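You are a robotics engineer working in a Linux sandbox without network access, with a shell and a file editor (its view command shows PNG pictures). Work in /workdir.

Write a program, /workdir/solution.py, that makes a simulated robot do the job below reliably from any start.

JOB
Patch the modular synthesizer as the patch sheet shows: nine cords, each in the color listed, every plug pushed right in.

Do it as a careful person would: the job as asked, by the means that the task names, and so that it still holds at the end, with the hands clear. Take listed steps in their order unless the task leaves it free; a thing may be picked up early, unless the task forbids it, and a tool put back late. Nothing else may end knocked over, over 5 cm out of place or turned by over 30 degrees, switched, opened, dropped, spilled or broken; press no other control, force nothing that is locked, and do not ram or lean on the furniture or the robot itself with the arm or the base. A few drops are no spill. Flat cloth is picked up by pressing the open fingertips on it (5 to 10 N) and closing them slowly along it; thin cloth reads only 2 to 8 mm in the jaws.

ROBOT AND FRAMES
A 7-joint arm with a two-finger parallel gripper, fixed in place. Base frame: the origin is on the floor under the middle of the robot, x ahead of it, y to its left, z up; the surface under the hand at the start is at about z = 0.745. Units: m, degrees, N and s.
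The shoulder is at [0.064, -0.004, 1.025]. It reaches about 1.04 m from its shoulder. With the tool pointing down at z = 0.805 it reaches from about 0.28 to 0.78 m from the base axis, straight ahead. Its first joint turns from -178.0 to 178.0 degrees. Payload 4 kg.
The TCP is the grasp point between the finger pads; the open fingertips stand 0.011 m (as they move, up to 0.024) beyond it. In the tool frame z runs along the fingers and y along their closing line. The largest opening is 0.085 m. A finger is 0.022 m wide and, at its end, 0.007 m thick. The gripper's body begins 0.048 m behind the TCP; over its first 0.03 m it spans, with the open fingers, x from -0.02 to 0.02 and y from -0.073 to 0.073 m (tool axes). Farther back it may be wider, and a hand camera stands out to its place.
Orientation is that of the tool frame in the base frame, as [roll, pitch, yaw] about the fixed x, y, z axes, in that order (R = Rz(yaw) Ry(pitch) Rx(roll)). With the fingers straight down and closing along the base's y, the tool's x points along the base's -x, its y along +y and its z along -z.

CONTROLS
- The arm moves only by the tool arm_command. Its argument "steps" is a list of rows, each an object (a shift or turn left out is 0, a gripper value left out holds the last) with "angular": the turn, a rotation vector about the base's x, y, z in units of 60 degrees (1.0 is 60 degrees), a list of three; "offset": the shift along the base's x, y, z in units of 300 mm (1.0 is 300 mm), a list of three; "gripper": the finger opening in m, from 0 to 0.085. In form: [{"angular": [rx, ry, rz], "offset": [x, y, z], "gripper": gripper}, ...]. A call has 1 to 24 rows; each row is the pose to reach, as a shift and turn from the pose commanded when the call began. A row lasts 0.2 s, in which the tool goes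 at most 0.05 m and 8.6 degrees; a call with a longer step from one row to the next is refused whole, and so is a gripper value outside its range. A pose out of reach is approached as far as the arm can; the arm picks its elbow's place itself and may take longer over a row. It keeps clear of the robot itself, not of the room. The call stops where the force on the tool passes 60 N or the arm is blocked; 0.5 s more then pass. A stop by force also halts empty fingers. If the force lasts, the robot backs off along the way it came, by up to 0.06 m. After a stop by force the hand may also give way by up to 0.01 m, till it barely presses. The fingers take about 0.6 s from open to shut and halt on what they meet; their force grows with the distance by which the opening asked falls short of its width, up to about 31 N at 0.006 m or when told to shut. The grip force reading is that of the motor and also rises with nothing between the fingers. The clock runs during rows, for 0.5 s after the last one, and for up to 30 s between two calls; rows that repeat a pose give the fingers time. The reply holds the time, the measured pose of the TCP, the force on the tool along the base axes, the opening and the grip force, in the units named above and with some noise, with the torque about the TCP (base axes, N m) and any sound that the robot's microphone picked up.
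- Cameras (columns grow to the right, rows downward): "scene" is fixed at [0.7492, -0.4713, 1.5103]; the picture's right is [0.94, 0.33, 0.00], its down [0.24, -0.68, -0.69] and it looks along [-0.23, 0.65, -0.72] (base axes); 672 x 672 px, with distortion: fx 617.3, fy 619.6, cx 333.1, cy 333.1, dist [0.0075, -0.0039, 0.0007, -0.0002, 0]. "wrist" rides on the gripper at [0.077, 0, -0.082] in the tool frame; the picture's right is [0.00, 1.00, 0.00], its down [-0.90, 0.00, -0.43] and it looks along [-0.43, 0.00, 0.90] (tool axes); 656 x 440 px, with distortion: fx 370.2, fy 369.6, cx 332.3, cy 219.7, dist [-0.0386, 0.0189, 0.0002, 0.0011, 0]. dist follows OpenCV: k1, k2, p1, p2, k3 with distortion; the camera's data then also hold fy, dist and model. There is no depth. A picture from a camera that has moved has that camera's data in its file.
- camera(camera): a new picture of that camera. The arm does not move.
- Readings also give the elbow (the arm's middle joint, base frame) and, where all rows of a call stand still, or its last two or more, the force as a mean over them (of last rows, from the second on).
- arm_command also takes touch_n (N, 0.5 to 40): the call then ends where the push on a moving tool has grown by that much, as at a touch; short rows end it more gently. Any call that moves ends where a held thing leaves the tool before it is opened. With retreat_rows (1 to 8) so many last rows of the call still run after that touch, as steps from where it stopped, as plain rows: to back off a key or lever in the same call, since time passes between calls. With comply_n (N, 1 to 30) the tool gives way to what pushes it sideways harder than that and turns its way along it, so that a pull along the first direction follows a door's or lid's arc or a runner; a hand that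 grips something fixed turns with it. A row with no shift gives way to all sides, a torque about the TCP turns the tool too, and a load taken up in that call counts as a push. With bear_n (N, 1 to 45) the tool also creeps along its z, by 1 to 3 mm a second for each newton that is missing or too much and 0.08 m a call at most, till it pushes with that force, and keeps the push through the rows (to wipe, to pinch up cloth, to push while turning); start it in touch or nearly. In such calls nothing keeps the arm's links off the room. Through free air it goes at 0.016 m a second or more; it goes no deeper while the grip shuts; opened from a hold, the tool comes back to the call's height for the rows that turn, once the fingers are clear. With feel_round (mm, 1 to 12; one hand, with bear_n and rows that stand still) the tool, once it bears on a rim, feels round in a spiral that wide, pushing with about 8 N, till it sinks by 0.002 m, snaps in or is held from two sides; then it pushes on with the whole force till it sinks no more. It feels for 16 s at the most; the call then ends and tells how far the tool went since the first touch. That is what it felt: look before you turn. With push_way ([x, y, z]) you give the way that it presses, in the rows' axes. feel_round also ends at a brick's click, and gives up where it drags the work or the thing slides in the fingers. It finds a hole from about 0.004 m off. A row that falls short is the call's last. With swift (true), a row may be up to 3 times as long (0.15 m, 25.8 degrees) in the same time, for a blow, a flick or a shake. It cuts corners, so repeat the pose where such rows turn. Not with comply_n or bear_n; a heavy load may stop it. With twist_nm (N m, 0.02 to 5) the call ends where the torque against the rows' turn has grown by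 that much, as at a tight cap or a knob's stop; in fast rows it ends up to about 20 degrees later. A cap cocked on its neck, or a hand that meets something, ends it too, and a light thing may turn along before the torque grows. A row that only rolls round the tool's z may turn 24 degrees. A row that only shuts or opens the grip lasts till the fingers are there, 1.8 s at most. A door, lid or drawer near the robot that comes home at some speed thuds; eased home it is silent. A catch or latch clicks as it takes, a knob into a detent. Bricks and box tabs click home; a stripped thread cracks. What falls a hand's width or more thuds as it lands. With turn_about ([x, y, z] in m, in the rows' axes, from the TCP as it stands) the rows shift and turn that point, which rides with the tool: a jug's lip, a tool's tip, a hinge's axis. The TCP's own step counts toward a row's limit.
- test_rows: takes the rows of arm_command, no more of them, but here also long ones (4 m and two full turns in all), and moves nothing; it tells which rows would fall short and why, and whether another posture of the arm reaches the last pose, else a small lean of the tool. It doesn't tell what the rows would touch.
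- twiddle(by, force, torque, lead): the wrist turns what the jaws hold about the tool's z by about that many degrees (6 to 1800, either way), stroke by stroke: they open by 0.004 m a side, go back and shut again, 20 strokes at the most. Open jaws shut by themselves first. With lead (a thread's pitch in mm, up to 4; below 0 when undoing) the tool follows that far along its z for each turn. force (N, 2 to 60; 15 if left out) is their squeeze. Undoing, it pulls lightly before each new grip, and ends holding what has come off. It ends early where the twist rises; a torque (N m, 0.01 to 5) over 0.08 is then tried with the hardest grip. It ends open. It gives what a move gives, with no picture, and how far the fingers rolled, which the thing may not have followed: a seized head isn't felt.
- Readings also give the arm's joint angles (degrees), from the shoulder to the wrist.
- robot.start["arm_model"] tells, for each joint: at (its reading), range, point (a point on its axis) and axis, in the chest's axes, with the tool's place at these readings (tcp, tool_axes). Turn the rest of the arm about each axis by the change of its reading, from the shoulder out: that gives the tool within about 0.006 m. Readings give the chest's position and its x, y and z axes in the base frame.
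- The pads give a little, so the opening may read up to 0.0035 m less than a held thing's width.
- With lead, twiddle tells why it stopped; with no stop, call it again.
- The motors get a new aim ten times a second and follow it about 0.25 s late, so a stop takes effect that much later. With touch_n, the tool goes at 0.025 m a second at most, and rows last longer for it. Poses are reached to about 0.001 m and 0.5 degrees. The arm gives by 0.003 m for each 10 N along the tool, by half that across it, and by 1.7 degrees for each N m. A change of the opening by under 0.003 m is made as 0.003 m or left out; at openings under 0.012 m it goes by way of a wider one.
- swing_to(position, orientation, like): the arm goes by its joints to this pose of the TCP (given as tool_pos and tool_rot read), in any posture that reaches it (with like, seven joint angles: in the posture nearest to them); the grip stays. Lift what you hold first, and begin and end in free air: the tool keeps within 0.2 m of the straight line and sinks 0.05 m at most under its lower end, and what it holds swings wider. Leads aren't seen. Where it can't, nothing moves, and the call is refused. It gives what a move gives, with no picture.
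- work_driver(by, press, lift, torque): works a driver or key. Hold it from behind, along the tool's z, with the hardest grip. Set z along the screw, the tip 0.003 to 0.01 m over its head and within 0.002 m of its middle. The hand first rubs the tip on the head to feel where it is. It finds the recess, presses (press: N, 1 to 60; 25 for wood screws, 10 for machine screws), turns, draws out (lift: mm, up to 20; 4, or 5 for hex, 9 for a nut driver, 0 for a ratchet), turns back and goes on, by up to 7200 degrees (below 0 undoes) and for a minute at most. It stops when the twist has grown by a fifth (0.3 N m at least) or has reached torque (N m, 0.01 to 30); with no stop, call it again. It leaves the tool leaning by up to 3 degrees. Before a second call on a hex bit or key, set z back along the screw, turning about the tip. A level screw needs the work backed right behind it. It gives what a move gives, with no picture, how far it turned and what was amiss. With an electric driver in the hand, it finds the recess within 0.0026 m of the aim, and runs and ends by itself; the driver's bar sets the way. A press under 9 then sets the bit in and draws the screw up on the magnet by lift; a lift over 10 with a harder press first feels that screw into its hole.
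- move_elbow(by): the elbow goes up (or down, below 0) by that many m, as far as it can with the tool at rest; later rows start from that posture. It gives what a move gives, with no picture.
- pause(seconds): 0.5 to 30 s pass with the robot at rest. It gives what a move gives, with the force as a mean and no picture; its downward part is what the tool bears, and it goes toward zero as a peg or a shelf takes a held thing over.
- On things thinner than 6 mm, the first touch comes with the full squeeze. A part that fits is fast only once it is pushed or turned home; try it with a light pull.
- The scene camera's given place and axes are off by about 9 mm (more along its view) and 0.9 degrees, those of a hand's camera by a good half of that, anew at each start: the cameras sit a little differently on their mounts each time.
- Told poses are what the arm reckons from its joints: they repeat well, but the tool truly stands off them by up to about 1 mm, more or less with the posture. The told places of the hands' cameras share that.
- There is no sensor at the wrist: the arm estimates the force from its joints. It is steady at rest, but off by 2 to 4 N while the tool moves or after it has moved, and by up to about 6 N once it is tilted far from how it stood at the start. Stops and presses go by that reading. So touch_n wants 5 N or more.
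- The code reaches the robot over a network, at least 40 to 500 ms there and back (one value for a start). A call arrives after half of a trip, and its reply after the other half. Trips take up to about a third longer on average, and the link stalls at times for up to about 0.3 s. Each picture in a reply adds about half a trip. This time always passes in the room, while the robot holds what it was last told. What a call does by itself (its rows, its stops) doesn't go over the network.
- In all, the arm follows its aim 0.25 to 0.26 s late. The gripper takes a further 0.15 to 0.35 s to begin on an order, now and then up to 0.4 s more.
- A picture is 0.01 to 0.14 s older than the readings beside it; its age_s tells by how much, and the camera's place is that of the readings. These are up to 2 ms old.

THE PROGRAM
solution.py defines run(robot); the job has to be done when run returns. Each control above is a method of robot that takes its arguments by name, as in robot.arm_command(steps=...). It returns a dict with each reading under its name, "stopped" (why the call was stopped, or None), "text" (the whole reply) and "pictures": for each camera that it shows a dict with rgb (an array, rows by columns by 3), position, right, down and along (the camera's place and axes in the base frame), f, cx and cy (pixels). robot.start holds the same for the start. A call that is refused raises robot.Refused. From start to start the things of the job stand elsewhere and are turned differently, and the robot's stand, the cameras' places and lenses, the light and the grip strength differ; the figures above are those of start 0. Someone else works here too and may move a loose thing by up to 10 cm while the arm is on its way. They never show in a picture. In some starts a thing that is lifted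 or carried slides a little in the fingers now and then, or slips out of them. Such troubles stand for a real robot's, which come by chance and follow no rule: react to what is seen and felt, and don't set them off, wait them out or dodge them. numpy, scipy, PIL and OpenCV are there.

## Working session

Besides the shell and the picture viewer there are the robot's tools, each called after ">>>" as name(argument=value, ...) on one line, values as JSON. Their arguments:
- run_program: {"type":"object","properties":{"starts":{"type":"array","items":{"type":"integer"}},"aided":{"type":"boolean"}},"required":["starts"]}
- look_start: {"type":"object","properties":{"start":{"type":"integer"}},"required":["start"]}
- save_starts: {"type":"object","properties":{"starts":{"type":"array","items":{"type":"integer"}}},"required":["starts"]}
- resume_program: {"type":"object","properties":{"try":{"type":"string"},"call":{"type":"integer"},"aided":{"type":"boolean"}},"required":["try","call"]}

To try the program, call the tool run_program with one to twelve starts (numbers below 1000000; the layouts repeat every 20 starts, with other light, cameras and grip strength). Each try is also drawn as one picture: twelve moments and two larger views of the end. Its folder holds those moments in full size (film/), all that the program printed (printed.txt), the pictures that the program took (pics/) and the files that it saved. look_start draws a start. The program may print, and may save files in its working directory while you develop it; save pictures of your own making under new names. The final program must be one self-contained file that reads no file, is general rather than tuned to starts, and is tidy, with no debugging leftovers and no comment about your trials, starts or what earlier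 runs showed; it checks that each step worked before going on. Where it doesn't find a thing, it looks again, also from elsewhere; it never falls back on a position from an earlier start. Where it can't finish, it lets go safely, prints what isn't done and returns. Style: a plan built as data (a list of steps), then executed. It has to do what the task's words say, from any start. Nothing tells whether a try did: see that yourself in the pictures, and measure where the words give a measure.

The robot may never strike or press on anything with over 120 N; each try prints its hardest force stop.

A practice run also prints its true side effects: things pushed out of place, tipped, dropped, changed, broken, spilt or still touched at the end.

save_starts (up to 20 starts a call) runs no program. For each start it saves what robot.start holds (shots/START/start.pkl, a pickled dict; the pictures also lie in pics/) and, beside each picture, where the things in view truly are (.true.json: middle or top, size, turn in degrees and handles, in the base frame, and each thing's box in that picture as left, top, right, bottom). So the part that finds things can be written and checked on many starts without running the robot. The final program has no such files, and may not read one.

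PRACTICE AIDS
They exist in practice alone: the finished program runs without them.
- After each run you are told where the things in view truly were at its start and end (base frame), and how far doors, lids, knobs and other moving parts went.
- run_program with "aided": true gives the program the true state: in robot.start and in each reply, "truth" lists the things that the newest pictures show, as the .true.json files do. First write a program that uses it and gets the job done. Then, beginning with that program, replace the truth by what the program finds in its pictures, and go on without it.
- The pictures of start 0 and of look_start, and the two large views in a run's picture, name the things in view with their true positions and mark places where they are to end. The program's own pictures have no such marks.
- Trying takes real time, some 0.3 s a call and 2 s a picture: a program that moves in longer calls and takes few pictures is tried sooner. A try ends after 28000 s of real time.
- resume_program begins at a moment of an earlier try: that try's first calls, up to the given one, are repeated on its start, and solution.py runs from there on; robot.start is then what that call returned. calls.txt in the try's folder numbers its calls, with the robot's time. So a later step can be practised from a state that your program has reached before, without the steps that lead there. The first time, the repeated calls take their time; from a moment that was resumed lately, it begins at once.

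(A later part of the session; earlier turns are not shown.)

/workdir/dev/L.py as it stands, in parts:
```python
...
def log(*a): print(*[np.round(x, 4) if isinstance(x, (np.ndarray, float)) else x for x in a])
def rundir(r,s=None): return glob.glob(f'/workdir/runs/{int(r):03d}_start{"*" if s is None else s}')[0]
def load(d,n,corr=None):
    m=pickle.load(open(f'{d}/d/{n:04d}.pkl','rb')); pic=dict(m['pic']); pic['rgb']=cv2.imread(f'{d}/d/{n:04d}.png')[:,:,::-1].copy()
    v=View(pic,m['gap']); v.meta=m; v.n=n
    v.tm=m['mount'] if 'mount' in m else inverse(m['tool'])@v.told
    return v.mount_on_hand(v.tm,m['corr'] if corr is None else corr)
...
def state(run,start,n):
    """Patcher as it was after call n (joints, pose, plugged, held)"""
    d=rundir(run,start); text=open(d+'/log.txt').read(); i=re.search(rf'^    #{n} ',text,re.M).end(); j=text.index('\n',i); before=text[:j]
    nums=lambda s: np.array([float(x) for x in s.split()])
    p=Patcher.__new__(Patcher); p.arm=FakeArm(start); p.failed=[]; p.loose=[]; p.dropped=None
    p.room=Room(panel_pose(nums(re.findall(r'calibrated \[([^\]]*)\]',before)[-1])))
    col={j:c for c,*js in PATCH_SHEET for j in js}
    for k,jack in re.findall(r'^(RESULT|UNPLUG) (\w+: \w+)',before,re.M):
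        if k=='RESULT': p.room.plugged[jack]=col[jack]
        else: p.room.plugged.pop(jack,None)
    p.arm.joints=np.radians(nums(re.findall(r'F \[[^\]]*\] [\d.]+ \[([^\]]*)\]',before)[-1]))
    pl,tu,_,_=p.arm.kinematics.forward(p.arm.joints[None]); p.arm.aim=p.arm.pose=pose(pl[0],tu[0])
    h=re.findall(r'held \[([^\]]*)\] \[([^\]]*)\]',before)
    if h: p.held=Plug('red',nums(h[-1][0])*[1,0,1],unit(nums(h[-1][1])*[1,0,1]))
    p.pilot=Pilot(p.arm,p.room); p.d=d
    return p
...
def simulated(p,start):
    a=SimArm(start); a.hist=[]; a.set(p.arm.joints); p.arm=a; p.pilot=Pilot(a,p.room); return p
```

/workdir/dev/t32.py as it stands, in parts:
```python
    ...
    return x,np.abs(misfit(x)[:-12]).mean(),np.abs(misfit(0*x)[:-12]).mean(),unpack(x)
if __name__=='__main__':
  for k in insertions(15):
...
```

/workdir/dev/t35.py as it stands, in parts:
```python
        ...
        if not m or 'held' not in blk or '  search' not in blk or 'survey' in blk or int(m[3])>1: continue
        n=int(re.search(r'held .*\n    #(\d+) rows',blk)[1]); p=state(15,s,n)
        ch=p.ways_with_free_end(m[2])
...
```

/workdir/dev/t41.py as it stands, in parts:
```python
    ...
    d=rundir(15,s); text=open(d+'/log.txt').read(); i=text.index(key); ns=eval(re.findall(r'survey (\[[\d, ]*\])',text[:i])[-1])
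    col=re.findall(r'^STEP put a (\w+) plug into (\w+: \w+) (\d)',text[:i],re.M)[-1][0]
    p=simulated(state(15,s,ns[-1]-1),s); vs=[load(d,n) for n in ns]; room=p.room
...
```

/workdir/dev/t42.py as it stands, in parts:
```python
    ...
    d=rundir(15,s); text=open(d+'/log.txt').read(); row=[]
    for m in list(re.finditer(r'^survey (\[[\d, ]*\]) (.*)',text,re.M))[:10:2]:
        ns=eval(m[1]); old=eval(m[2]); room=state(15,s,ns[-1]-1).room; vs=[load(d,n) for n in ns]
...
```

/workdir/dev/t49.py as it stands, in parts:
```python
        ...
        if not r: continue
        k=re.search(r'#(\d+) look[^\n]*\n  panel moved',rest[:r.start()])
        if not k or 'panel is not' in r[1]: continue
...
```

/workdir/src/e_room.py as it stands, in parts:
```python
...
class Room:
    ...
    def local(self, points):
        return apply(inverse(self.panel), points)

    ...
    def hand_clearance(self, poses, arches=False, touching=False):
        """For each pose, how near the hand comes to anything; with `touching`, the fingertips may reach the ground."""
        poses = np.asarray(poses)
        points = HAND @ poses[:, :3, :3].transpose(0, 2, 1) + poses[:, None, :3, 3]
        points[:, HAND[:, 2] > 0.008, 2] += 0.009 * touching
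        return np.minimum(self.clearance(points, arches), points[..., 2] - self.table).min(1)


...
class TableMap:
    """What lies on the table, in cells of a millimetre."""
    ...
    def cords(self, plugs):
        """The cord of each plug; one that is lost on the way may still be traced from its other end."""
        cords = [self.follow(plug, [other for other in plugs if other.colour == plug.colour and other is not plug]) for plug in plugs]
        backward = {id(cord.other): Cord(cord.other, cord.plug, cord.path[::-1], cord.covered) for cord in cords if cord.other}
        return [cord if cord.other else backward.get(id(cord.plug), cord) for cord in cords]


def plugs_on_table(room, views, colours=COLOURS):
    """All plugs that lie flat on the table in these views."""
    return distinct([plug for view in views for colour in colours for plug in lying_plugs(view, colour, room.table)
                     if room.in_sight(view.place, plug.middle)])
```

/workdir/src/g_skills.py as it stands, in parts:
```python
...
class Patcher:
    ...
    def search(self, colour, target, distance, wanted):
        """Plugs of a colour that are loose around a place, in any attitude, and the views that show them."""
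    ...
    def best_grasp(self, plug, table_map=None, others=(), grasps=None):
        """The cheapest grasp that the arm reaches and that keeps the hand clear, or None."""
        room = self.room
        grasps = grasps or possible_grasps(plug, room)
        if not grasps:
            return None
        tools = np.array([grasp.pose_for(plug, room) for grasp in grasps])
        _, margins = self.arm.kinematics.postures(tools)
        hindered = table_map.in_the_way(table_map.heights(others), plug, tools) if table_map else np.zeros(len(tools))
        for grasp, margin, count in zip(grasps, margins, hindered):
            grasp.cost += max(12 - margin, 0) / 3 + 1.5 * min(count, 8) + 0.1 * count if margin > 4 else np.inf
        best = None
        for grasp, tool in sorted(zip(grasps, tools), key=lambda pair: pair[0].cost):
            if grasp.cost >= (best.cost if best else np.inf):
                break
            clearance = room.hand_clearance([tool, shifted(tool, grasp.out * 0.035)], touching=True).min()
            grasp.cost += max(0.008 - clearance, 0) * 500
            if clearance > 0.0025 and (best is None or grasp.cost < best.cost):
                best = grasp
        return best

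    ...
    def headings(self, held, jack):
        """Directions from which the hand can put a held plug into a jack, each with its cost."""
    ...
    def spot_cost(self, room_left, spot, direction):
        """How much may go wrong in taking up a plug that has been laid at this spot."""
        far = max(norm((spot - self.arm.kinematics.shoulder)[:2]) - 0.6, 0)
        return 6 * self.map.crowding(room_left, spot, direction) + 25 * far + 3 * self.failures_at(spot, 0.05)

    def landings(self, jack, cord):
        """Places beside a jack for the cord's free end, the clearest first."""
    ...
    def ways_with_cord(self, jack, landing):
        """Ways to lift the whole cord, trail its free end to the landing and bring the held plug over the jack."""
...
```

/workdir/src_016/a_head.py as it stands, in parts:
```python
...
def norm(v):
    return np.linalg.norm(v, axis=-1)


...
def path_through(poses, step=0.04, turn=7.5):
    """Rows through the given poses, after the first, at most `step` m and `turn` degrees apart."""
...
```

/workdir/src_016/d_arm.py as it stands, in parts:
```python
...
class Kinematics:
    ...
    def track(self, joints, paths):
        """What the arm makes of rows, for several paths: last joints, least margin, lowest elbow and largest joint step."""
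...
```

```bash
cd /workdir/dev; cat > t50.py <<'EOF'
from L import *
import sys
def case(run,s,pat,nth):
    d=rundir(run,s); text=open(d+'/log.txt').read(); m=list(re.finditer(pat,text,re.M))[nth]
    i=text.rindex('\n  held',0,m.start()); n=int(re.search(r'#(\d+) rows',text[i:])[1]); jack=re.findall(r'^STEP put a (\w+) plug into (\w+: \w+)',text[:i],re.M)[-1][1]
    p=simulated(state(run,s,n),s); ns=eval(re.findall(r'survey (\[[\d, ]*\])',text[:i])[-1]); vs=[load(d,k) for k in ns]
    p.map=TableMap(p.room,vs); p.loose=plugs_on_table(p.room,vs); p.cords=p.map.cords(p.loose); p.cord=min(p.cords,key=lambda c:norm(c.plug.middle-p.arm.aim[:3,3])); p.free_ends={}
    return p,jack
if __name__=='__main__':
  for nth in (1,2):
    p,jack=case(17,22,'^TROUBLE a cord had to be laid clear',nth); K=p.arm.kinematics
    print(jack,np.degrees(p.arm.joints).round(),'shoulder',p.room.local(K.shoulder),[round(c,1) for c,_ in p.headings(p.held,jack)])
    for L in p.landings(jack,p.cord)[:4]:
        ch=p.ways_with_cord(jack,L); print(' landing',p.room.local(L.spot)[:2])
        for k in (1,2,3,4):
            paths=[path_through([p.arm.aim]+[t for leg in legs[:k] for t in leg]) for _,legs in ch]; q,m,e,st=K.track(p.arm.joints,paths); b=m.argmax()
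            print('    legs',k,'ok',(m>1.5).sum(),np.degrees(q[b]).round(),m[b].round(),'elbow',e[m>1.5].max(initial=0).round(2))
        for k in np.flatnonzero(m>1.5)[:2]:
            c=p.room.hand_clearance(paths[k],touching=True); print('      clearance',c.min().round(4),c.argmin(),len(c),e[k].round(2),st[k].round())
EOF
python3 t50.py; grep -A12 "paths 168 ok 9 " ../runs/017_start22/log.txt | cut -c1-230 | head -8
```

```text
CLOCK: BAR [  0.  64.  23.  48. -33.  90. -28.] shoulder [-0.2626 -0.5493  0.2295] [0.0, 0.7, 0.7, 1.3, 1.3, 2.0, 2.0]
 landing [-0.3899 -0.16  ]
    legs 1 ok 7 [ -20.   -9. -103.  103.   25.   68.   47.] 6.0 elbow 1.17
    legs 2 ok 7 [ -61.  -19. -115.  118.   13.   32.   70.] 6.0 elbow 1.17
    legs 3 ok 0 [-166.  -51. -168.  133. -110.   78.  180.] -5.0 elbow 0.0
    legs 4 ok 0 [  27.   30.   63.   81.  -51.   63. -180.] -5.0 elbow 0.0
 landing [-0.3763 -0.18  ]
    legs 1 ok 7 [ -6. -27. -67. 108.  -1.  60.  81.] 6.0 elbow 1.17
    legs 2 ok 7 [ -55.  -20. -103.  121.   -1.   27.   92.] 6.0 elbow 1.17
    legs 3 ok 0 [-158.  -52. -158.  133. -111.   85.  177.] -2.0 elbow 0.0
    legs 4 ok 0 [-20.  30. -15.  65. -12.  63. 180.] -5.0 elbow 0.0
 landing [-0.4008 -0.14  ]
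    legs 1 ok 7 [ 46.  15. -61.  97.  45.  87.  19.] 6.0 elbow 1.17
    legs 2 ok 7 [ 31.  21. -53. 114.  58.  61.  17.] 6.0 elbow 1.17
    legs 3 ok 2 [-24.  65. -48. 132.  50. -33.  33.] 6.0 elbow 1.17
    legs 4 ok 2 [-22.  72. -43. 130.  51. -36.  38.] 6.0 elbow 1.17
      clearance 0.0101 64 65 1.17 15.0
      clearance 0.0101 63 64 1.16 15.0
 landing [-0.4093 -0.12  ]
    legs 1 ok 14 [ 58.  17. -47.  91.  44.  89.  17.] 6.0 elbow 1.18
    legs 2 ok 14 [ 42.  20. -41. 111.  54.  62.  17.] 6.0 elbow 1.18
    legs 3 ok 4 [-28.  71. -55. 132.  40. -27.  46.] 6.0 elbow 1.18
    legs 4 ok 4 [-27.  77. -50. 130.  43. -30.  50.] 6.0 elbow 1.18
      clearance 0.0101 70 71 1.17 21.0
      clearance 0.0101 70 71 1.16 21.0
CLOCK: BAR [ 35.  47.  41.  94. -46.  65. -28.] shoulder [-0.2626 -0.5493  0.2295] [0.0, 0.7, 0.7, 1.3, 1.3, 2.0, 2.0]
 landing [-0.3899 -0.16  ]
    legs 1 ok 42 [ 67.   3. -29. 103.  36.  75.  32.] 33.0 elbow 1.31
    legs 2 ok 42 [ 54.  11. -19. 119.  49.  45.  32.] 33.0 elbow 1.31
    legs 3 ok 8 [-34.  84. -70. 132.  -2. -21.  94.] 22.0 elbow 1.19
    legs 4 ok 8 [-34.  91. -66. 130.   2. -22.  97.] 22.0 elbow 1.13
      clearance 0.0098 67 68 1.13 14.0
      clearance 0.0098 66 67 1.07 14.0
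 landing [-0.3763 -0.18  ]
    legs 1 ok 35 [ 56.  -4. -36. 109.  32.  69.  43.] 33.0 elbow 1.31
    legs 2 ok 21 [ 46.   9. -24. 122.  50.  40.  39.] 33.0 elbow 1.31
    legs 3 ok 6 [-34.  84. -70. 132.  -5. -21.  96.] 22.0 elbow 1.2
    legs 4 ok 6 [-35.  91. -66. 130.   0. -22.  99.] 22.0 elbow 1.14
      clearance 0.0098 66 67 1.14 14.0
      clearance 0.0098 66 67 1.08 14.0
 landing [-0.4008 -0.14  ]
    legs 1 ok 56 [ 75.   8. -23.  98.  37.  80.  27.] 33.0 elbow 1.31
    legs 2 ok 56 [ 61.  14. -13. 115.  47.  50.  28.] 33.0 elbow 1.31
    legs 3 ok 12 [-34.  83. -69. 132.  -1. -21.  92.] 21.0 elbow 1.27
    legs 4 ok 12 [-34.  90. -65. 130.   4. -22.  95.] 21.0 elbow 1.22
      clearance 0.0098 69 70 1.1 14.0
      clearance 0.0098 68 69 1.06 14.0
 landing [-0.4093 -0.12  ]
    legs 1 ok 63 [ 81.  13. -17.  92.  36.  83.  24.] 33.0 elbow 1.31
    legs 2 ok 63 [ 66.  16.  -9. 111.  44.  53.  25.] 33.0 elbow 1.31
    legs 3 ok 14 [-34.  83. -69. 132.   1. -21.  90.] 21.0 elbow 1.18
    legs 4 ok 14 [-34.  90. -65. 130.   5. -22.  93.] 21.0 elbow 1.13
      clearance 0.0098 68 69 1.11 14.0
      clearance 0.0098 68 69 1.06 14.0
  paths 168 ok 9 best margin 21.5157
    #708 test would fall short: row 14, 15, 16, 17, 18, 19, 20 (row 14: joint 6, 7 at its end (1 is at the shoulder); short by 0.009 m and 0.0 degrees; another post
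    #709 test would fall short: row 14, 15, 16, 17, 18, 19, 20 (row 14: joint 6, 7 at its end (1 is at the shoulder); short by 0.005 m and 0.0 degrees; another post
    #710 test would fall short: row 14, 15, 16, 17, 18, 19, 20 (row 14: joint 6, 7 at its end (1 is at the shoulder); short by 0.046 m and 0.0 degrees; another post
    #711 test would fall short: row 14, 15, 16, 17, 18, 19, 20 (row 14: joint 6, 7 at its end (1 is at the shoulder); short by 0.048 m and 0.0 degrees; another post
    #712 test would fall short: row 14, 15, 16, 17, 18, 19, 20 (row 14: joint 6, 7 at its end (1 is at the shoulder); short by 0.044 m and 0.0 degrees; another post
    #713 test would fall short: row 16, 17, 21, 22 (row 16: the arm would meet the robot's body; short by 0.076 m and 0.0 degrees; another posture of the arm reache
    #714 test would fall short: row 14, 15, 16, 17, 18, 19, 20 (row 14: joint 6, 7 at its end (1 is at the shoulder); short by 0.048 m and 0.0 degrees; another post
```

```bash
cd /workdir; grep -B8 -A14 "TROUBLE the panel is not" runs/017_start27/log.txt | tr -s ' ' | cut -c1-150 | grep -v rows; grep -h "panel moved" runs/017_start27/log.txt | tr -s ' ' | sed 's/panel moved//' | awk 'NR%4==0' | tr '\n' ';' | cut -c1-1500; grep -h "panel moved" runs/017*/log.txt | awk '$NF<0.7' | wc -l;  grep -h "^CHECK" runs/017*/log.txt | grep -vE " 1\.|\[1\." | head
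```

```text
 #971 scene
 #974 scene
 #976 look [-0.9 -0.8 -0.9] [-0. 0.3 0. ]
 panel moved [0. 0. 0.] 3 0.0
TROUBLE the panel is not where it was 
 #977 scene
 #985 look [0.6 0.4 0.7] [-0.2 -0.1 -0.2]
 panel moved [-9.3325 -4.393 0.1601] 2 0.9981
STEP put a red plug into LEVEL: IN 1
 #987 look [-0.4 0.2 -0.7] [ 0.2 -0.1 -0.1]
  [-0.1538 -0.3657 -0.3109] 1 0.9468;  [-0.4764 -0.1171 -0.1963] 1 0.988;  [-0.1694 -0.0862 0.1727] 1 0.9912;  [-0.337 -0.4453 -0.281 ] 1 0.9619;  [-0.7268 0.0144 0.0068] 1 0.9776;  [-0.3964 -0.4676 -0.1992] 1 0.973;  [-0.7761 -0.3252 -0.1393] 1 0.939;  [-0.6459 -0.1674 0.0625] 1 0.979;  [0. 0. 0.] 3 0.0;  [-0.3695 -0.3835 -0.0715] 1 0.9714;  [-0.5225 -0.0467 -0.2788] 1 0.9703;  [-0.1584 -0.0944 -0.3385] 1 0.9813;  [-0.3758 -0.2665 0.0768] 1 0.9803;  [-12.9833 -2.7691 0.2624] 3 0.998;  [1.1925 0.2681 0.0771] 1 0.9942;  [ 0.5074 0.6301 -0.3384] 1 0.9456;  [ 0.8198 0.2574 -0.1349] 1 0.9759;  [1.3651 0.0722 0.3033] 1 0.9936;  [ 0.4734 0.451 -0.0507] 1 0.9565;  [ 0.8444 0.0583 -0.059 ] 1 1.0;
1
CHECK TONE: RAMP [0.78 0.   0.78]
CHECK FILTER: SWEEP [0.89 0.56]
CHECK SHAPE: GATE [0.56 0.56 0.44]
CHECK SHAPE: GATE [0.33 0.44 0.56]
```

```bash
cd /workdir; grep -n -B3 -E "panel moved \[ *-?[0-9]+\.[0-9]+ .*\] [23] " runs/017_start27/log.txt | tr -s ' ' | cut -c1-120 | grep -E "moved|look"; sed -n '/#962 /,/#977 /p' runs/017_start27/log.txt | tr -s ' ' | cut -c1-140; python3 dev/m.py 17 27 3 0.62 965 971 974 976 977 985
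```

```text
1436- #985 look [0.6 0.4 0.7] [-0.2 -0.1 -0.2]
1437: panel moved [-9.3325 -4.393 0.1601] 2 0.9981
2083- #1418 look [0.8 0.5 0.7] [ 0.1 -0.1 -0.2]
2084: panel moved [-12.9833 -2.7691 0.2624] 3 0.998
 #962 look [ 0.3 -0.3 0.4] [ 0. -0.2 0.1]
 free fit [958, 960, 962] gaps [3.1 0.4 0.7] tilt -0.5 misfit 0.18 spread 37
 take [ 128. -167. -46.] [-0.8 -0.6 -0. ] misfit 0.21 near 0.17 68 1 [-0. 0. 1.] 0.0
 #963 rows4 t=1176.4 w=1677 [0.5789, 0.1653, 0.772] [ 0.5 -0.1 0.3] F [0.3, -4.1, 1.6] 0.0161 [ 10 64 -8 56 -2 81 -23]
 #964 rows1 t=1177.7 w=1678 [0.579, 0.1652, 0.7721] [ 0.6 -0.2 0.4] F [0.3, -4.0, 0.8] 0.0091 [ 10 64 -8 56 -2 81 -23]
 #965 look [ 0.5 -0.3 0.4] [0.1 0.1 0.2]
 held [-0.0126 -0.0003 0.0298] [-0.9263 -0.0035 0.3768] 0.0091 42.5
 #966 rows3 t=1179.2 w=1681 [0.5781, 0.1647, 0.8117] [-0.9 -0.5 -0.4] F [-0.5, -2.6, -3.0] 0.0091 [ 10 61 -8 55 -2 85 -24]
 paths 120 ok 45 best margin 21.0988
 #967 test would fall short: row 10, 17 (row 10: joint 4, 6 at its end (1 is at the shoulder); short by 0.031 m and 259.0 degrees; another p
 #968 test every row is in reach
 path 30 2.2773 15.4868 10.3033
 landing [-0.0506 -0.16 -0.0508] 0.0
 #969 rows24 t=1185.4 w=1699 [0.6871, 0.1141, 1.1007] [-0.9 0.6 0.3] F [-0.6, -0.7, -3.1] 0.0091 [-14 27 -38 76 24 51 117]
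 #970 rows22 t=1190.5 w=1706 [0.4351, 0.2643, 1.1] [-0.5 0.2 -0.4] F [0.1, 0.1, -2.5] 0.0091 [ 2 3 -46 103 27 50 82]
 #971 scene
 #972 rows14 t=1194.2 w=1713 [0.5702, 0.2575, 0.9802] [-0.2 1. -0.2] F [0.7, -1.0, -1.1] 0.0091 [ 6 26 -37 102 51 36 70]
 #973 rows19 t=1198.7 w=1723 [0.6558, 0.2741, 0.8622] [-0.2 0.2 -0.4] F [-1.1, -0.7, -1.7] 0.0091 [-21 65 -48 115 17 -38 41]
 #974 scene
 #975 rows3 t=1200.2 w=1727 [0.6556, 0.2735, 0.8482] [-0.4 -0.4 -0.4] F [0.2, -1.5, -0.5] 0.0091 [-20 67 -47 115 18 -39 41]
 #976 look [-0.9 -0.8 -0.9] [-0. 0.3 0. ]
 panel moved [0. 0. 0.] 3 0.0
TROUBLE the panel is not where it was 
 #977 scene
```

View /workdir/v/a.png

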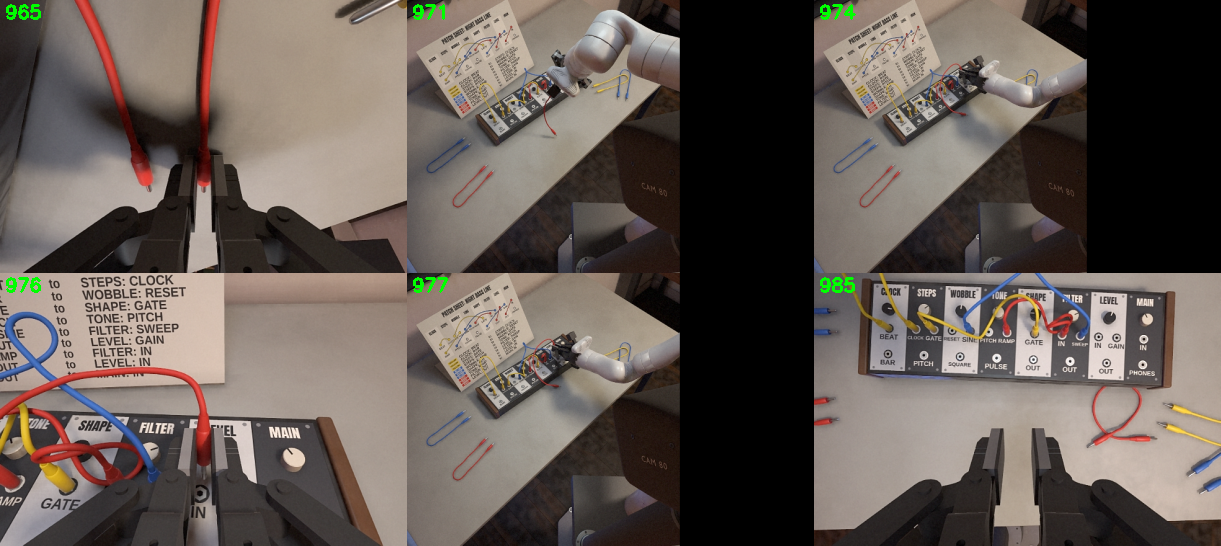

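```bash
cd /workdir; wc -l src/*.py; cat src/a_head.py src/d_arm.py
```

```text
   254 src/a_head.py
   284 src/b_view.py
   170 src/c_plugs.py
   225 src/d_arm.py
   234 src/e_room.py
   192 src/f_pilot.py
   742 src/g_skills.py
  2101 total
"""Patch the modular synthesizer as its patch sheet shows.

A plug is taken from the table with the hand leaning over its cord, turned upright and pushed into its jack.
Places on the synthesizer are given in the panel frame: x along the panel to the right, y to its back, z up,
with the origin on the panel in the middle of the upper row of jacks. Poses are 4 x 4 matrices.
"""
import itertools
from dataclasses import dataclass
import os, pickle, time  #DBG

import cv2
import numpy as np
from scipy.spatial.transform import Rotation

cv2.setNumThreads(1)

# ---------------------------------------------------------------- the job

PATCH_SHEET = [
    ("yellow", "CLOCK: BEAT", "STEPS: CLOCK"),
    ("yellow", "CLOCK: BAR", "WOBBLE: RESET"),
    ("yellow", "STEPS: GATE", "SHAPE: GATE"),
    ("blue", "STEPS: PITCH", "TONE: PITCH"),
    ("blue", "WOBBLE: SINE", "FILTER: SWEEP"),
    ("blue", "SHAPE: OUT", "LEVEL: GAIN"),
    ("red", "TONE: RAMP", "FILTER: IN"),
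    ("red", "FILTER: OUT", "LEVEL: IN"),
    ("red", "LEVEL: OUT", "MAIN: IN"),
]
COLOURS = ("yellow", "blue", "red")
# Lines of the sheet, and whether their second jack comes first. A plug in the lower row bars the way to the jacks behind it.
WORK_ORDER = [(0, False), (6, False), (4, False), (2, False), (7, True), (1, False), (5, False), (3, False), (8, False)]

# Module, its upper jacks from left to right, its lower jack. Light and dark modules alternate.
MODULES = [
    ("CLOCK", ["BEAT"], "BAR"),
    ("STEPS", ["CLOCK", "GATE"], "PITCH"),
    ("WOBBLE", ["RESET", "SINE"], "SQUARE"),
    ("TONE", ["PITCH", "RAMP"], "PULSE"),
    ("SHAPE", ["GATE"], "OUT"),
    ("FILTER", ["IN", "SWEEP"], "OUT"),
    ("LEVEL", ["IN", "GAIN"], "OUT"),
    ("MAIN", ["IN"], "PHONES"),
]
MODULE_WIDTH = 0.054
MODULE_X = (np.arange(len(MODULES)) - 3.5) * MODULE_WIDTH
PANEL_FRONT, PANEL_BACK = -0.0623, 0.0663
LOWER_ROW, KNOB_ROW = -0.0381, 0.0275
RING_RADIUS = 0.0065
CASE_HEIGHT = 0.0508
CASE_LOW, CASE_HIGH = np.array([-0.236, -0.070, -0.06]), np.array([0.236, 0.074, 0.0])
TABLE_Z = 0.745


def list_jacks():
    jacks = {}
    for x, (module, upper, lower) in zip(MODULE_X, MODULES):
        for k, name in enumerate(upper):
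            shift = (k - (len(upper) - 1) / 2) * MODULE_WIDTH / 2
            jacks[f"{module}: {name}"] = np.array([x + shift, 0.0, 0.0])
        jacks[f"{module}: {lower}"] = np.array([x, LOWER_ROW, 0.0])
    return jacks


JACKS = list_jacks()

# A plug: the pin stands out of the barrel's front face, the strain relief follows behind the barrel.
PIN, BARREL, RELIEF = 0.0143, 0.024, 0.010
BARREL_RADIUS, CORD_RADIUS, CORD_LENGTH = 0.0045, 0.002, 0.285

# The hand, in the tool frame, with the fingers nearly shut.
FINGER_END, FINGER_HALF_WIDTH = 0.0244, 0.011
PINCH = np.array([0.0, 0.0, 0.02])

X, Y, UP = np.eye(3)


class Trouble(Exception):
    """A step did not work."""


def log(*a):  #DBG
    with open("log.txt", "a") as f:  #DBG
        print(*[np.round(x, 4) if isinstance(x, (np.ndarray, float)) else x for x in a], file=f)  #DBG


# ---------------------------------------------------------------- geometry

def unit(v):
    v = np.asarray(v, float)
    return v / np.maximum(np.linalg.norm(v, axis=-1, keepdims=True), 1e-12)


def norm(v):
    return np.linalg.norm(v, axis=-1)


def rotation(vector):
    return Rotation.from_rotvec(vector).as_matrix()


def rotation_vector(matrix):
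    return Rotation.from_matrix(matrix).as_rotvec()


def about(axis, degrees):
    return rotation(unit(axis) * np.radians(degrees))


def angle_between(a, b):
    return np.degrees(np.arccos(np.clip(np.sum(unit(a) * unit(b), -1), -1, 1)))


def level(v):
    return unit(v * np.array([1.0, 1.0, 0.0]))


def axes(z, x):
    """The rotation with this z axis whose x axis is nearest to the given one."""
    z = unit(z)
    x = unit(x - (x @ z) * z)
    return np.column_stack([x, np.cross(z, x), z])


def pose(place, turn=np.eye(3), point=np.zeros(3)):
    """The pose with this rotation that puts its own `point` at `place`."""
    matrix = np.eye(4)
    matrix[:3, :3] = turn
    matrix[:3, 3] = place - turn @ point
    return matrix


def apply(frame, points):
    return points @ frame[:3, :3].T + frame[:3, 3]


def inverse(frame):
    return pose(np.zeros(3), frame[:3, :3].T, frame[:3, 3])


def shifted(frame, by):
    return pose(frame[:3, 3] + by, frame[:3, :3])


def small_pose(six):
    return pose(six[:3], rotation(six[3:]))


def between(a, b, fractions):
    """Poses on the way from a to b, along which the pinch point goes straight."""
    f = np.asarray(fractions, float)[:, None]
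    turns = rotation(f * rotation_vector(b[:3, :3] @ a[:3, :3].T)) @ a[:3, :3]
    way = np.tile(np.eye(4), (len(f), 1, 1))
    way[:, :3, :3] = turns
    way[:, :3, 3] = (1 - f) * apply(a, PINCH) + f * apply(b, PINCH) - turns @ PINCH
    return way


def path_through(poses, step=0.04, turn=7.5):
    """Rows through the given poses, after the first, at most `step` m and `turn` degrees apart."""
    rows = []
    for a, b in zip(poses, poses[1:]):
        angle = norm(rotation_vector(b[:3, :3] @ a[:3, :3].T))
        length = norm(apply(b, PINCH) - apply(a, PINCH)) + angle * norm(PINCH)
        count = max(1, int(np.ceil(max(length / step, np.degrees(angle) / turn))))
        rows.extend(between(a, b, np.arange(1, count + 1) / count))
    return np.array(rows)


def turning(a, b, long_way=False):
    """Poses from a to b that turn about the vertical, the short or the long way round, and tilt evenly meanwhile."""
    x, y, z, w = Rotation.from_matrix(b[:3, :3] @ a[:3, :3].T).as_quat()
    yaw = (2 * np.arctan2(z, w) + np.pi) % (2 * np.pi) - np.pi
    tilt = rotation_vector(rotation(-yaw * UP) @ b[:3, :3] @ a[:3, :3].T)
    yaw -= np.copysign(2 * np.pi, yaw) * long_way
    fractions = np.linspace(0, 1, 2 + int(abs(yaw) / 0.8))[1:]
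    return [pose((1 - f) * apply(a, PINCH) + f * apply(b, PINCH), rotation(f * yaw * UP) @ rotation(f * tilt) @ a[:3, :3], PINCH)
            for f in fractions]


def joint_path(corners, step):
    """Postures through the given ones, at most `step` degrees apart."""
    legs = [np.linspace(a, b, 1 + int(np.ceil(np.max(np.degrees(np.abs(b - a)) / step))))[1:] for a, b in zip(corners, corners[1:])]
    return np.concatenate([corners[:1], *legs])


def block(xs, ys, zs):
    return np.array(list(itertools.product(xs, ys, zs)), float)


def robust_fit(misfit, x, step, scales):
    """Gauss-Newton steps that give little weight to errors beyond each of the scales in turn."""
    for scale in scales:
        error = misfit(x)
        slope = np.column_stack([(misfit(x + d) - misfit(x - d)) / (2 * step) for d in np.eye(len(x)) * step])
        weight = 1 / np.sqrt(1 + (error / scale) ** 2)
        x = x + np.clip(np.linalg.lstsq(slope * weight[:, None], -error * weight, rcond=None)[0], -3, 3)
    return x


# ---------------------------------------------------------------- the shape of the hand

def finger_end(gap):
    """How far the fingertips stand beyond the TCP; they swing on links."""
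    return np.sqrt(0.0575 ** 2 - (gap / 2 - 0.0055) ** 2) - 0.0331


def hand_parts(gap, spare=0.012):
    """The hand as blocks of eight corners each, in the tool frame; the fingers and their links come first."""
    y, z = gap / 2, finger_end(gap)
    knuckle = 0.063 + 0.12 * gap

    def link(half, inner, outer, heights):
        return np.array([[x, sides[k], heights[k]] for x in (-half, half) for sides in (inner, outer) for k in (0, 1)])

    finger = [
        block((-0.011, 0.011), (y, y + 0.007), (z - 0.0375, z)),
        link(0.008, (y + 0.007, y + 0.007), (y + 0.011, y + 0.0135), (z - 0.004, z - 0.018)),
        block((-0.008, 0.008), (y + 0.007, y + 0.0135), (z - 0.0375, z - 0.018)),
        link(0.0135 + spare / 2, (y + 0.004, 0.01), (y + 0.019 + spare, knuckle - 0.012 + spare), (z - 0.038, -0.056)),
    ]
    camera = block((-0.013, 0.013), (-0.013, 0.013), (-0.036, 0.0)) @ about(Y, -25.5).T + [0.077, 0, -0.082]
    body = [
        block((-0.02, 0.02), (-knuckle, knuckle), (-0.08, -0.048)),
        block((-0.027, 0.027), (-0.04, 0.04), (-0.3, -0.07)),
        block((-0.04, 0.04), (-0.027, 0.027), (-0.3, -0.07)),
        block((-0.058, -0.03), (-0.017, 0.017), (-0.12, -0.07)),
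        block((0.03, 0.075), (-0.047, 0.047), (-0.165, -0.125)),
        camera,
    ]
    return finger + [part * [1, -1, 1] for part in finger] + body


def hand_points(gap):
    """Points all over the hand, closest together on the fingers."""
    points = []
    for index, part in enumerate(hand_parts(gap)):
        corners = part.reshape(2, 2, 2, 3)
        spacing = 0.005 if index % 4 < 3 and index < 8 else 0.009 if index < 9 or index > 12 else 0.016
        edges = (corners[1, 0, 0], corners[0, 1, 1] - corners[0, 0, 1] + corners[0, 0, 0], corners[0, 0, 1])
        steps = [np.linspace(0, 1, int(np.ceil(norm(edge - corners[0, 0, 0]) / spacing)) + 1) for edge in edges]
        weights = [np.column_stack([1 - f, f]) for f in steps]
        grid = np.einsum("ai,bj,ck,ijkd->abcd", *weights, corners)
        skin = np.ones(grid.shape[:3], bool)
        skin[1:-1, 1:-1, 1:-1] = False
        points.append(grid[skin])
    return np.concatenate(points)


OPENING = 0.016
HAND = hand_points(OPENING)
FINGERTIPS = block(np.linspace(-0.011, 0.011, 9), [side * y for side in (-1, 1) for y in (0.0065, 0.009, 0.012, 0.015, 0.018)],
                   FINGER_END - np.array([0, 0.003, 0.006]))
FINGERTIPS = FINGERTIPS[(np.abs(FINGERTIPS[:, 1]) < 0.016) | (FINGERTIPS[:, 2] < FINGER_END - 0.002)]
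# ---------------------------------------------------------------- the arm

class Kinematics:
    """The arm's joints, for many postures at once."""

    def __init__(self, start):
        model, chest = start["arm_model"], np.array(start["chest position"])
        self.zero, self.range = np.radians(model["at"]), np.radians(model["range"])
        self.points, self.axes = np.array(model["point"]) + chest, unit(model["axis"])
        self.tool = pose(np.array(model["tcp"]) + chest, Rotation.from_matrix(np.array(model["tool_axes"]).T).as_matrix())
        self.cross = np.array([np.cross(np.eye(3), axis) for axis in self.axes])
        self.shoulder = self.points[1]

    def forward(self, joints):
        """Tool places, tool rotations, Jacobians and the joints' places."""
        turn, shift = np.tile(np.eye(3), (len(joints), 1, 1)), np.zeros((len(joints), 3))
        points, directions = [], []
        for angle, point, axis, cross in zip((joints - self.zero).T, self.points, self.axes, self.cross):
            points.append(turn @ point + shift)
            directions.append(turn @ axis)
            turn = turn @ (np.eye(3) + np.sin(angle)[:, None, None] * cross + (1 - np.cos(angle))[:, None, None] * (cross @ cross))
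            shift = points[-1] - turn @ point
        place = turn @ self.tool[:3, 3] + shift
        points, directions = np.stack(points, 1), np.stack(directions, 1)
        jacobian = np.concatenate([np.cross(directions, place[:, None] - points), 0.3 * directions], 2).transpose(0, 2, 1)
        return place, turn @ self.tool[:3, :3], jacobian, points

    def step(self, joints, goals, wish=None):
        """One least-motion step toward the goal poses: new joints, error before it, the elbow's height."""
        place, turn, jacobian, points = self.forward(joints)
        error = np.concatenate([goals[:, :3, 3] - place, 0.3 * rotation_vector(goals[:, :3, :3] @ turn.transpose(0, 2, 1))], 1)
        solver = jacobian.transpose(0, 2, 1) @ np.linalg.inv(jacobian @ jacobian.transpose(0, 2, 1) + 2e-5 * np.eye(6))
        change = (solver @ error[..., None])[..., 0]
        if wish is not None:
            change += wish - (solver @ jacobian @ wish[..., None])[..., 0]
        change *= np.minimum(1, 0.35 / np.maximum(np.abs(change).max(1, keepdims=True), 1e-9))
        return joints + change, norm(error), points[:, 3, 2]

    def drift(self, joints):
        """How far the tool gives sideways for each metre that it gives upward under a push."""
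        jacobian = self.forward(joints[None])[2][0, :3]
        give = jacobian @ (np.array([1, 2, 1.3, 1, 1, 1, 1]) * jacobian[2])
        return give / give[2] - UP

    def margin(self, joints):
        """Degrees to the nearest end of a joint's range; the elbow's ends count as a little farther off."""
        room = np.minimum(joints - self.range[:, 0], self.range[:, 1] - joints)
        room[..., 3] = np.minimum(2 * (self.range[3, 1] - joints[..., 3]), joints[..., 3] - np.radians(12))
        return np.degrees(room.min(-1))

    def postures(self, goals):
        """For each pose the plainest posture, elbow up, and its margin, which is negative out of reach."""
        goals = np.repeat(np.asarray(goals), 4, 0)
        wrist = goals[:, :3, 3] - 0.31 * goals[:, :3, 2] - self.shoulder
        bearing = np.arctan2(wrist[:, 1], wrist[:, 0])
        joints = np.tile([[0, 0.5, 0, 1.5, 0, q6, q7] for q6 in (1.1, -0.9) for q7 in (1.0, -1.0)], (len(goals) // 4, 1))
        joints[:, 0] = bearing
        for k in range(45):
            wish = np.maximum(self.range[:, 0] + 0.25 - joints, 0) - np.maximum(joints - self.range[:, 1] + 0.25, 0)
            wish[:, 2] -= 0.4 * joints[:, 2]
            joints, error, _ = self.step(joints, goals, wish * (k < 38))
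            joints[:, ::2] = (joints[:, ::2] + np.pi) % (2 * np.pi) - np.pi
            joints[:, 1::2] = np.clip(joints[:, 1::2], self.range[1::2, 0], self.range[1::2, 1])
        margin = np.where(error < 0.002, self.margin(joints), -1 - 100 * error)
        cost = np.abs(joints[:, 2::2]) @ [1, 0.5, 0.2] + 0.2 * np.maximum(12 - margin, 0) + 10 * (margin < 0)
        best = np.arange(0, len(goals), 4) + cost.reshape(-1, 4).argmin(1)
        return joints[best], margin[best]

    def track(self, joints, paths):
        """What the arm makes of rows, for several paths: last joints, least margin, lowest elbow and largest joint step."""
        joints = np.broadcast_to(joints, (len(paths), 7)).copy()
        margin, elbow, strain = np.full(len(paths), 90.0), np.full(len(paths), 9.0), np.zeros(len(paths))
        for k in range(max(map(len, paths))):
            goals, before = np.array([path[min(k, len(path) - 1)] for path in paths]), joints.copy()
            busy = np.flatnonzero([k < len(path) and least > -5 for path, least in zip(paths, margin)])
            for _ in range(12):
                if len(busy):
                    joints[busy], error, height = self.step(joints[busy], goals[busy])
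                    elbow[busy] = np.minimum(elbow[busy], height)
                    busy = busy[error > 0.002]
            margin = np.minimum(margin, self.margin(joints))
            margin[busy] = -9
            strain = np.maximum(strain, np.degrees(np.abs(joints - before).max(1)))
        return joints, margin, elbow, strain

    def poses(self, joints):
        places, turns, _, _ = self.forward(joints)
        return np.array([pose(place, turn) for place, turn in zip(places, turns)])

    def lifted(self, joints, degrees):
        """The posture with the whole arm tipped up about the shoulder."""
        return joints + np.eye(7)[1] * np.copysign(np.radians(degrees), self.forward(joints[None])[2][0, 2, 1])


class Arm:
    """The robot's controls, in terms of poses."""

    def __init__(self, robot):
        self.robot = robot
        start = robot.start
        if "arm_model" not in start:  #DBG
            start = pickle.load(open(f"/workdir/shots/{int(os.getcwd().split('start')[-1].split('_')[0]) % 20}/start.pkl", "rb"))  #DBG
        self.kinematics = Kinematics(start)
        self.bias, self.snapped = np.eye(4), False
        self.note(robot.start)
        self.aim = self.pose
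        self.mounts, self.correction, self.view = [], np.zeros(6), None
        self.calls, self.began = 0, time.time()  #DBG

    def note(self, reply):
        """Take in a reply's readings; tells whether the move was done in full."""
        self.reply = reply  #DBG
        self.reading = pose(np.array(reply["tool_pos"]), Rotation.from_euler("xyz", reply["tool_rot"], degrees=True).as_matrix())
        self.pose = self.reading @ self.bias
        self.snapped |= "snap" in reply["text"]
        self.joints = np.radians(reply["joint angles"])
        self.gap = reply["finger_gap"]
        self.force = np.array(reply["wrist_force"])
        return not reply["stopped"] and "out of reach" not in reply["text"]

    def say(self, tag, goal=None):  #DBG
        self.calls += 1; r = self.reply  #DBG
        skip = ('time', 'tool_pos', 'tool_rot', 'wrist_force', 'ft_torque', 'finger_gap', 'gripper_force', 'joint angles', 'elbow', 'chest position', 'chest axes', "joints allow a turn about the tool's z of", 'mean force')  #DBG
        extra = [l for l in r['text'].split('\n') if l.split(':')[0] not in skip]  #DBG
        err = '' if goal is None else np.round((self.pose[:3, 3] - goal[:3, 3]) * 1e3, 1)  #DBG
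        log(f"    #{self.calls} {tag} t={r['time']} w={time.time() - self.began:.0f}", r['tool_pos'], err, 'F', r['wrist_force'], r['finger_gap'], np.round(r['joint angles']).astype(int), *extra)  #DBG

    def steps(self, rows):
        return [{"offset": ((row[:3, 3] - self.aim[:3, 3]) / 0.3).tolist(),
                 "angular": (np.degrees(rotation_vector(row[:3, :3] @ self.aim[:3, :3].T)) / 60).tolist()} for row in rows]

    def reaches(self, rows):
        """Whether the robot itself finds these rows within its reach."""
        picked = np.unique(np.linspace(0, len(rows) - 1, 24).round().astype(int))
        self.calls += 1  #DBG
        try:
            text = self.robot.test_rows(steps=self.steps(rows[picked]))["text"]
        except self.robot.Refused:
            return True
        log(f"    #{self.calls} test", text[:150])  #DBG
        return "fall short" not in text

    def follow(self, rows, grip=None, **options):
        """Go through the rows; tells whether all were reached."""
        for first in range(0, len(rows), 24):
            part = rows[first:first + 24]
            steps = self.steps(part)
            if grip is not None:
                steps[0]["gripper"] = float(grip)
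            done = self.note(self.robot.arm_command(steps=steps, **options))
            self.say(f"rows{len(steps)}", part[-1])  #DBG
            self.aim = part[-1] if done else self.pose
            if not done:
                return False
        return True

    def move(self, *poses, step=0.04, turn=7.5, rest=0, grip=None, **options):
        rows = path_through([self.aim, *poses], step, turn)
        return self.follow(np.concatenate([rows] + [rows[-1:]] * rest), grip, **options)

    def shift(self, by, **options):
        return self.move(shifted(self.aim, by), **options)

    def grip(self, gap):
        self.follow([self.aim], gap)

    def swing(self, goal, joints):
        try:
            done = self.note(self.robot.swing_to(
                position=goal[:3, 3].tolist(), orientation=Rotation.from_matrix(goal[:3, :3]).as_euler("xyz", degrees=True).tolist(),
                like=np.degrees(joints).tolist()))
        except self.robot.Refused:
            log("swing refused"); self.calls += 1  #DBG
            return False
        self.say("swing", goal)  #DBG
        self.aim = self.pose
        return done

    @property
    def told_mount(self):
        """The hand camera's pose in the tool frame, as the robot tells it."""
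        mean = np.mean(self.mounts, 0)
        return pose(mean[:3, 3], Rotation.from_matrix(mean[:3, :3]).as_matrix())

    def view_of(self, picture):
        view = View(picture, self.gap)
        if not self.correction.any():
            self.mounts.append(inverse(self.reading) @ view.told)
        return view.mount_on_hand(self.told_mount, self.correction)

    def look(self, pressing=False):
        """A view from the hand. It tells the tool's pose best, so later moves count from it unless the hand presses."""
        reply = self.robot.camera(camera="wrist")
        self.snapped |= "snap" in reply["text"]
        picture = reply["pictures"]["wrist"]
        view = self.view = self.view_of(picture)
        self.calls += 1; view.n = self.calls; log(f"    #{self.calls} look", np.round((view.tool[:3, 3] - self.aim[:3, 3]) * 1e3, 1), np.degrees(rotation_vector(view.tool[:3, :3] @ self.aim[:3, :3].T)).round(1))  #DBG
        os.makedirs("d", exist_ok=True); cv2.imwrite(f"d/{self.calls:04d}.png", view.rgb[:, :, ::-1]); pickle.dump(dict(pic={k: v for k, v in picture.items() if k != "rgb"}, gap=self.gap, pose=self.pose, mount=self.told_mount, corr=self.correction), open(f"d/{self.calls:04d}.pkl", "wb"))  #DBG
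        self.pose, self.bias = view.tool, inverse(self.reading) @ view.tool
        if not pressing:
            self.aim = view.tool
        return view

    def would_show(self, tool, points):
        """Whether the hand camera would show these points from a pose, past the fingers as they stood in the last view."""
        return self.view.shows(self.view.project(points, tool @ inverse(self.view.tool) @ self.view.camera), 10).all()

    def scene(self):
        view = View(self.robot.camera(camera="scene")["pictures"]["scene"])
        self.calls += 1; log(f"    #{self.calls} scene"); os.makedirs("d", exist_ok=True); cv2.imwrite(f"d/{self.calls:04d}s.png", view.rgb[:, :, ::-1])  #DBG
        return view


CAMERA_MOUNT = pose(np.array([0.077, 0, -0.081]), axes([-0.43, 0, 0.903], Y))


def viewpoint(target, distance, sight, heading):
    """The tool pose whose camera looks along `sight`, with the heading upward in the picture and the target above the fingers."""
    turn = axes(sight, np.cross(heading, UP))
    return pose(target, turn, distance * np.array([0, -0.12, 1])) @ inverse(CAMERA_MOUNT)


def leaning(direction, degrees):
    """The direction that leans from straight down toward a level direction."""
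    return about(np.cross(direction, UP), degrees) @ -UP
```

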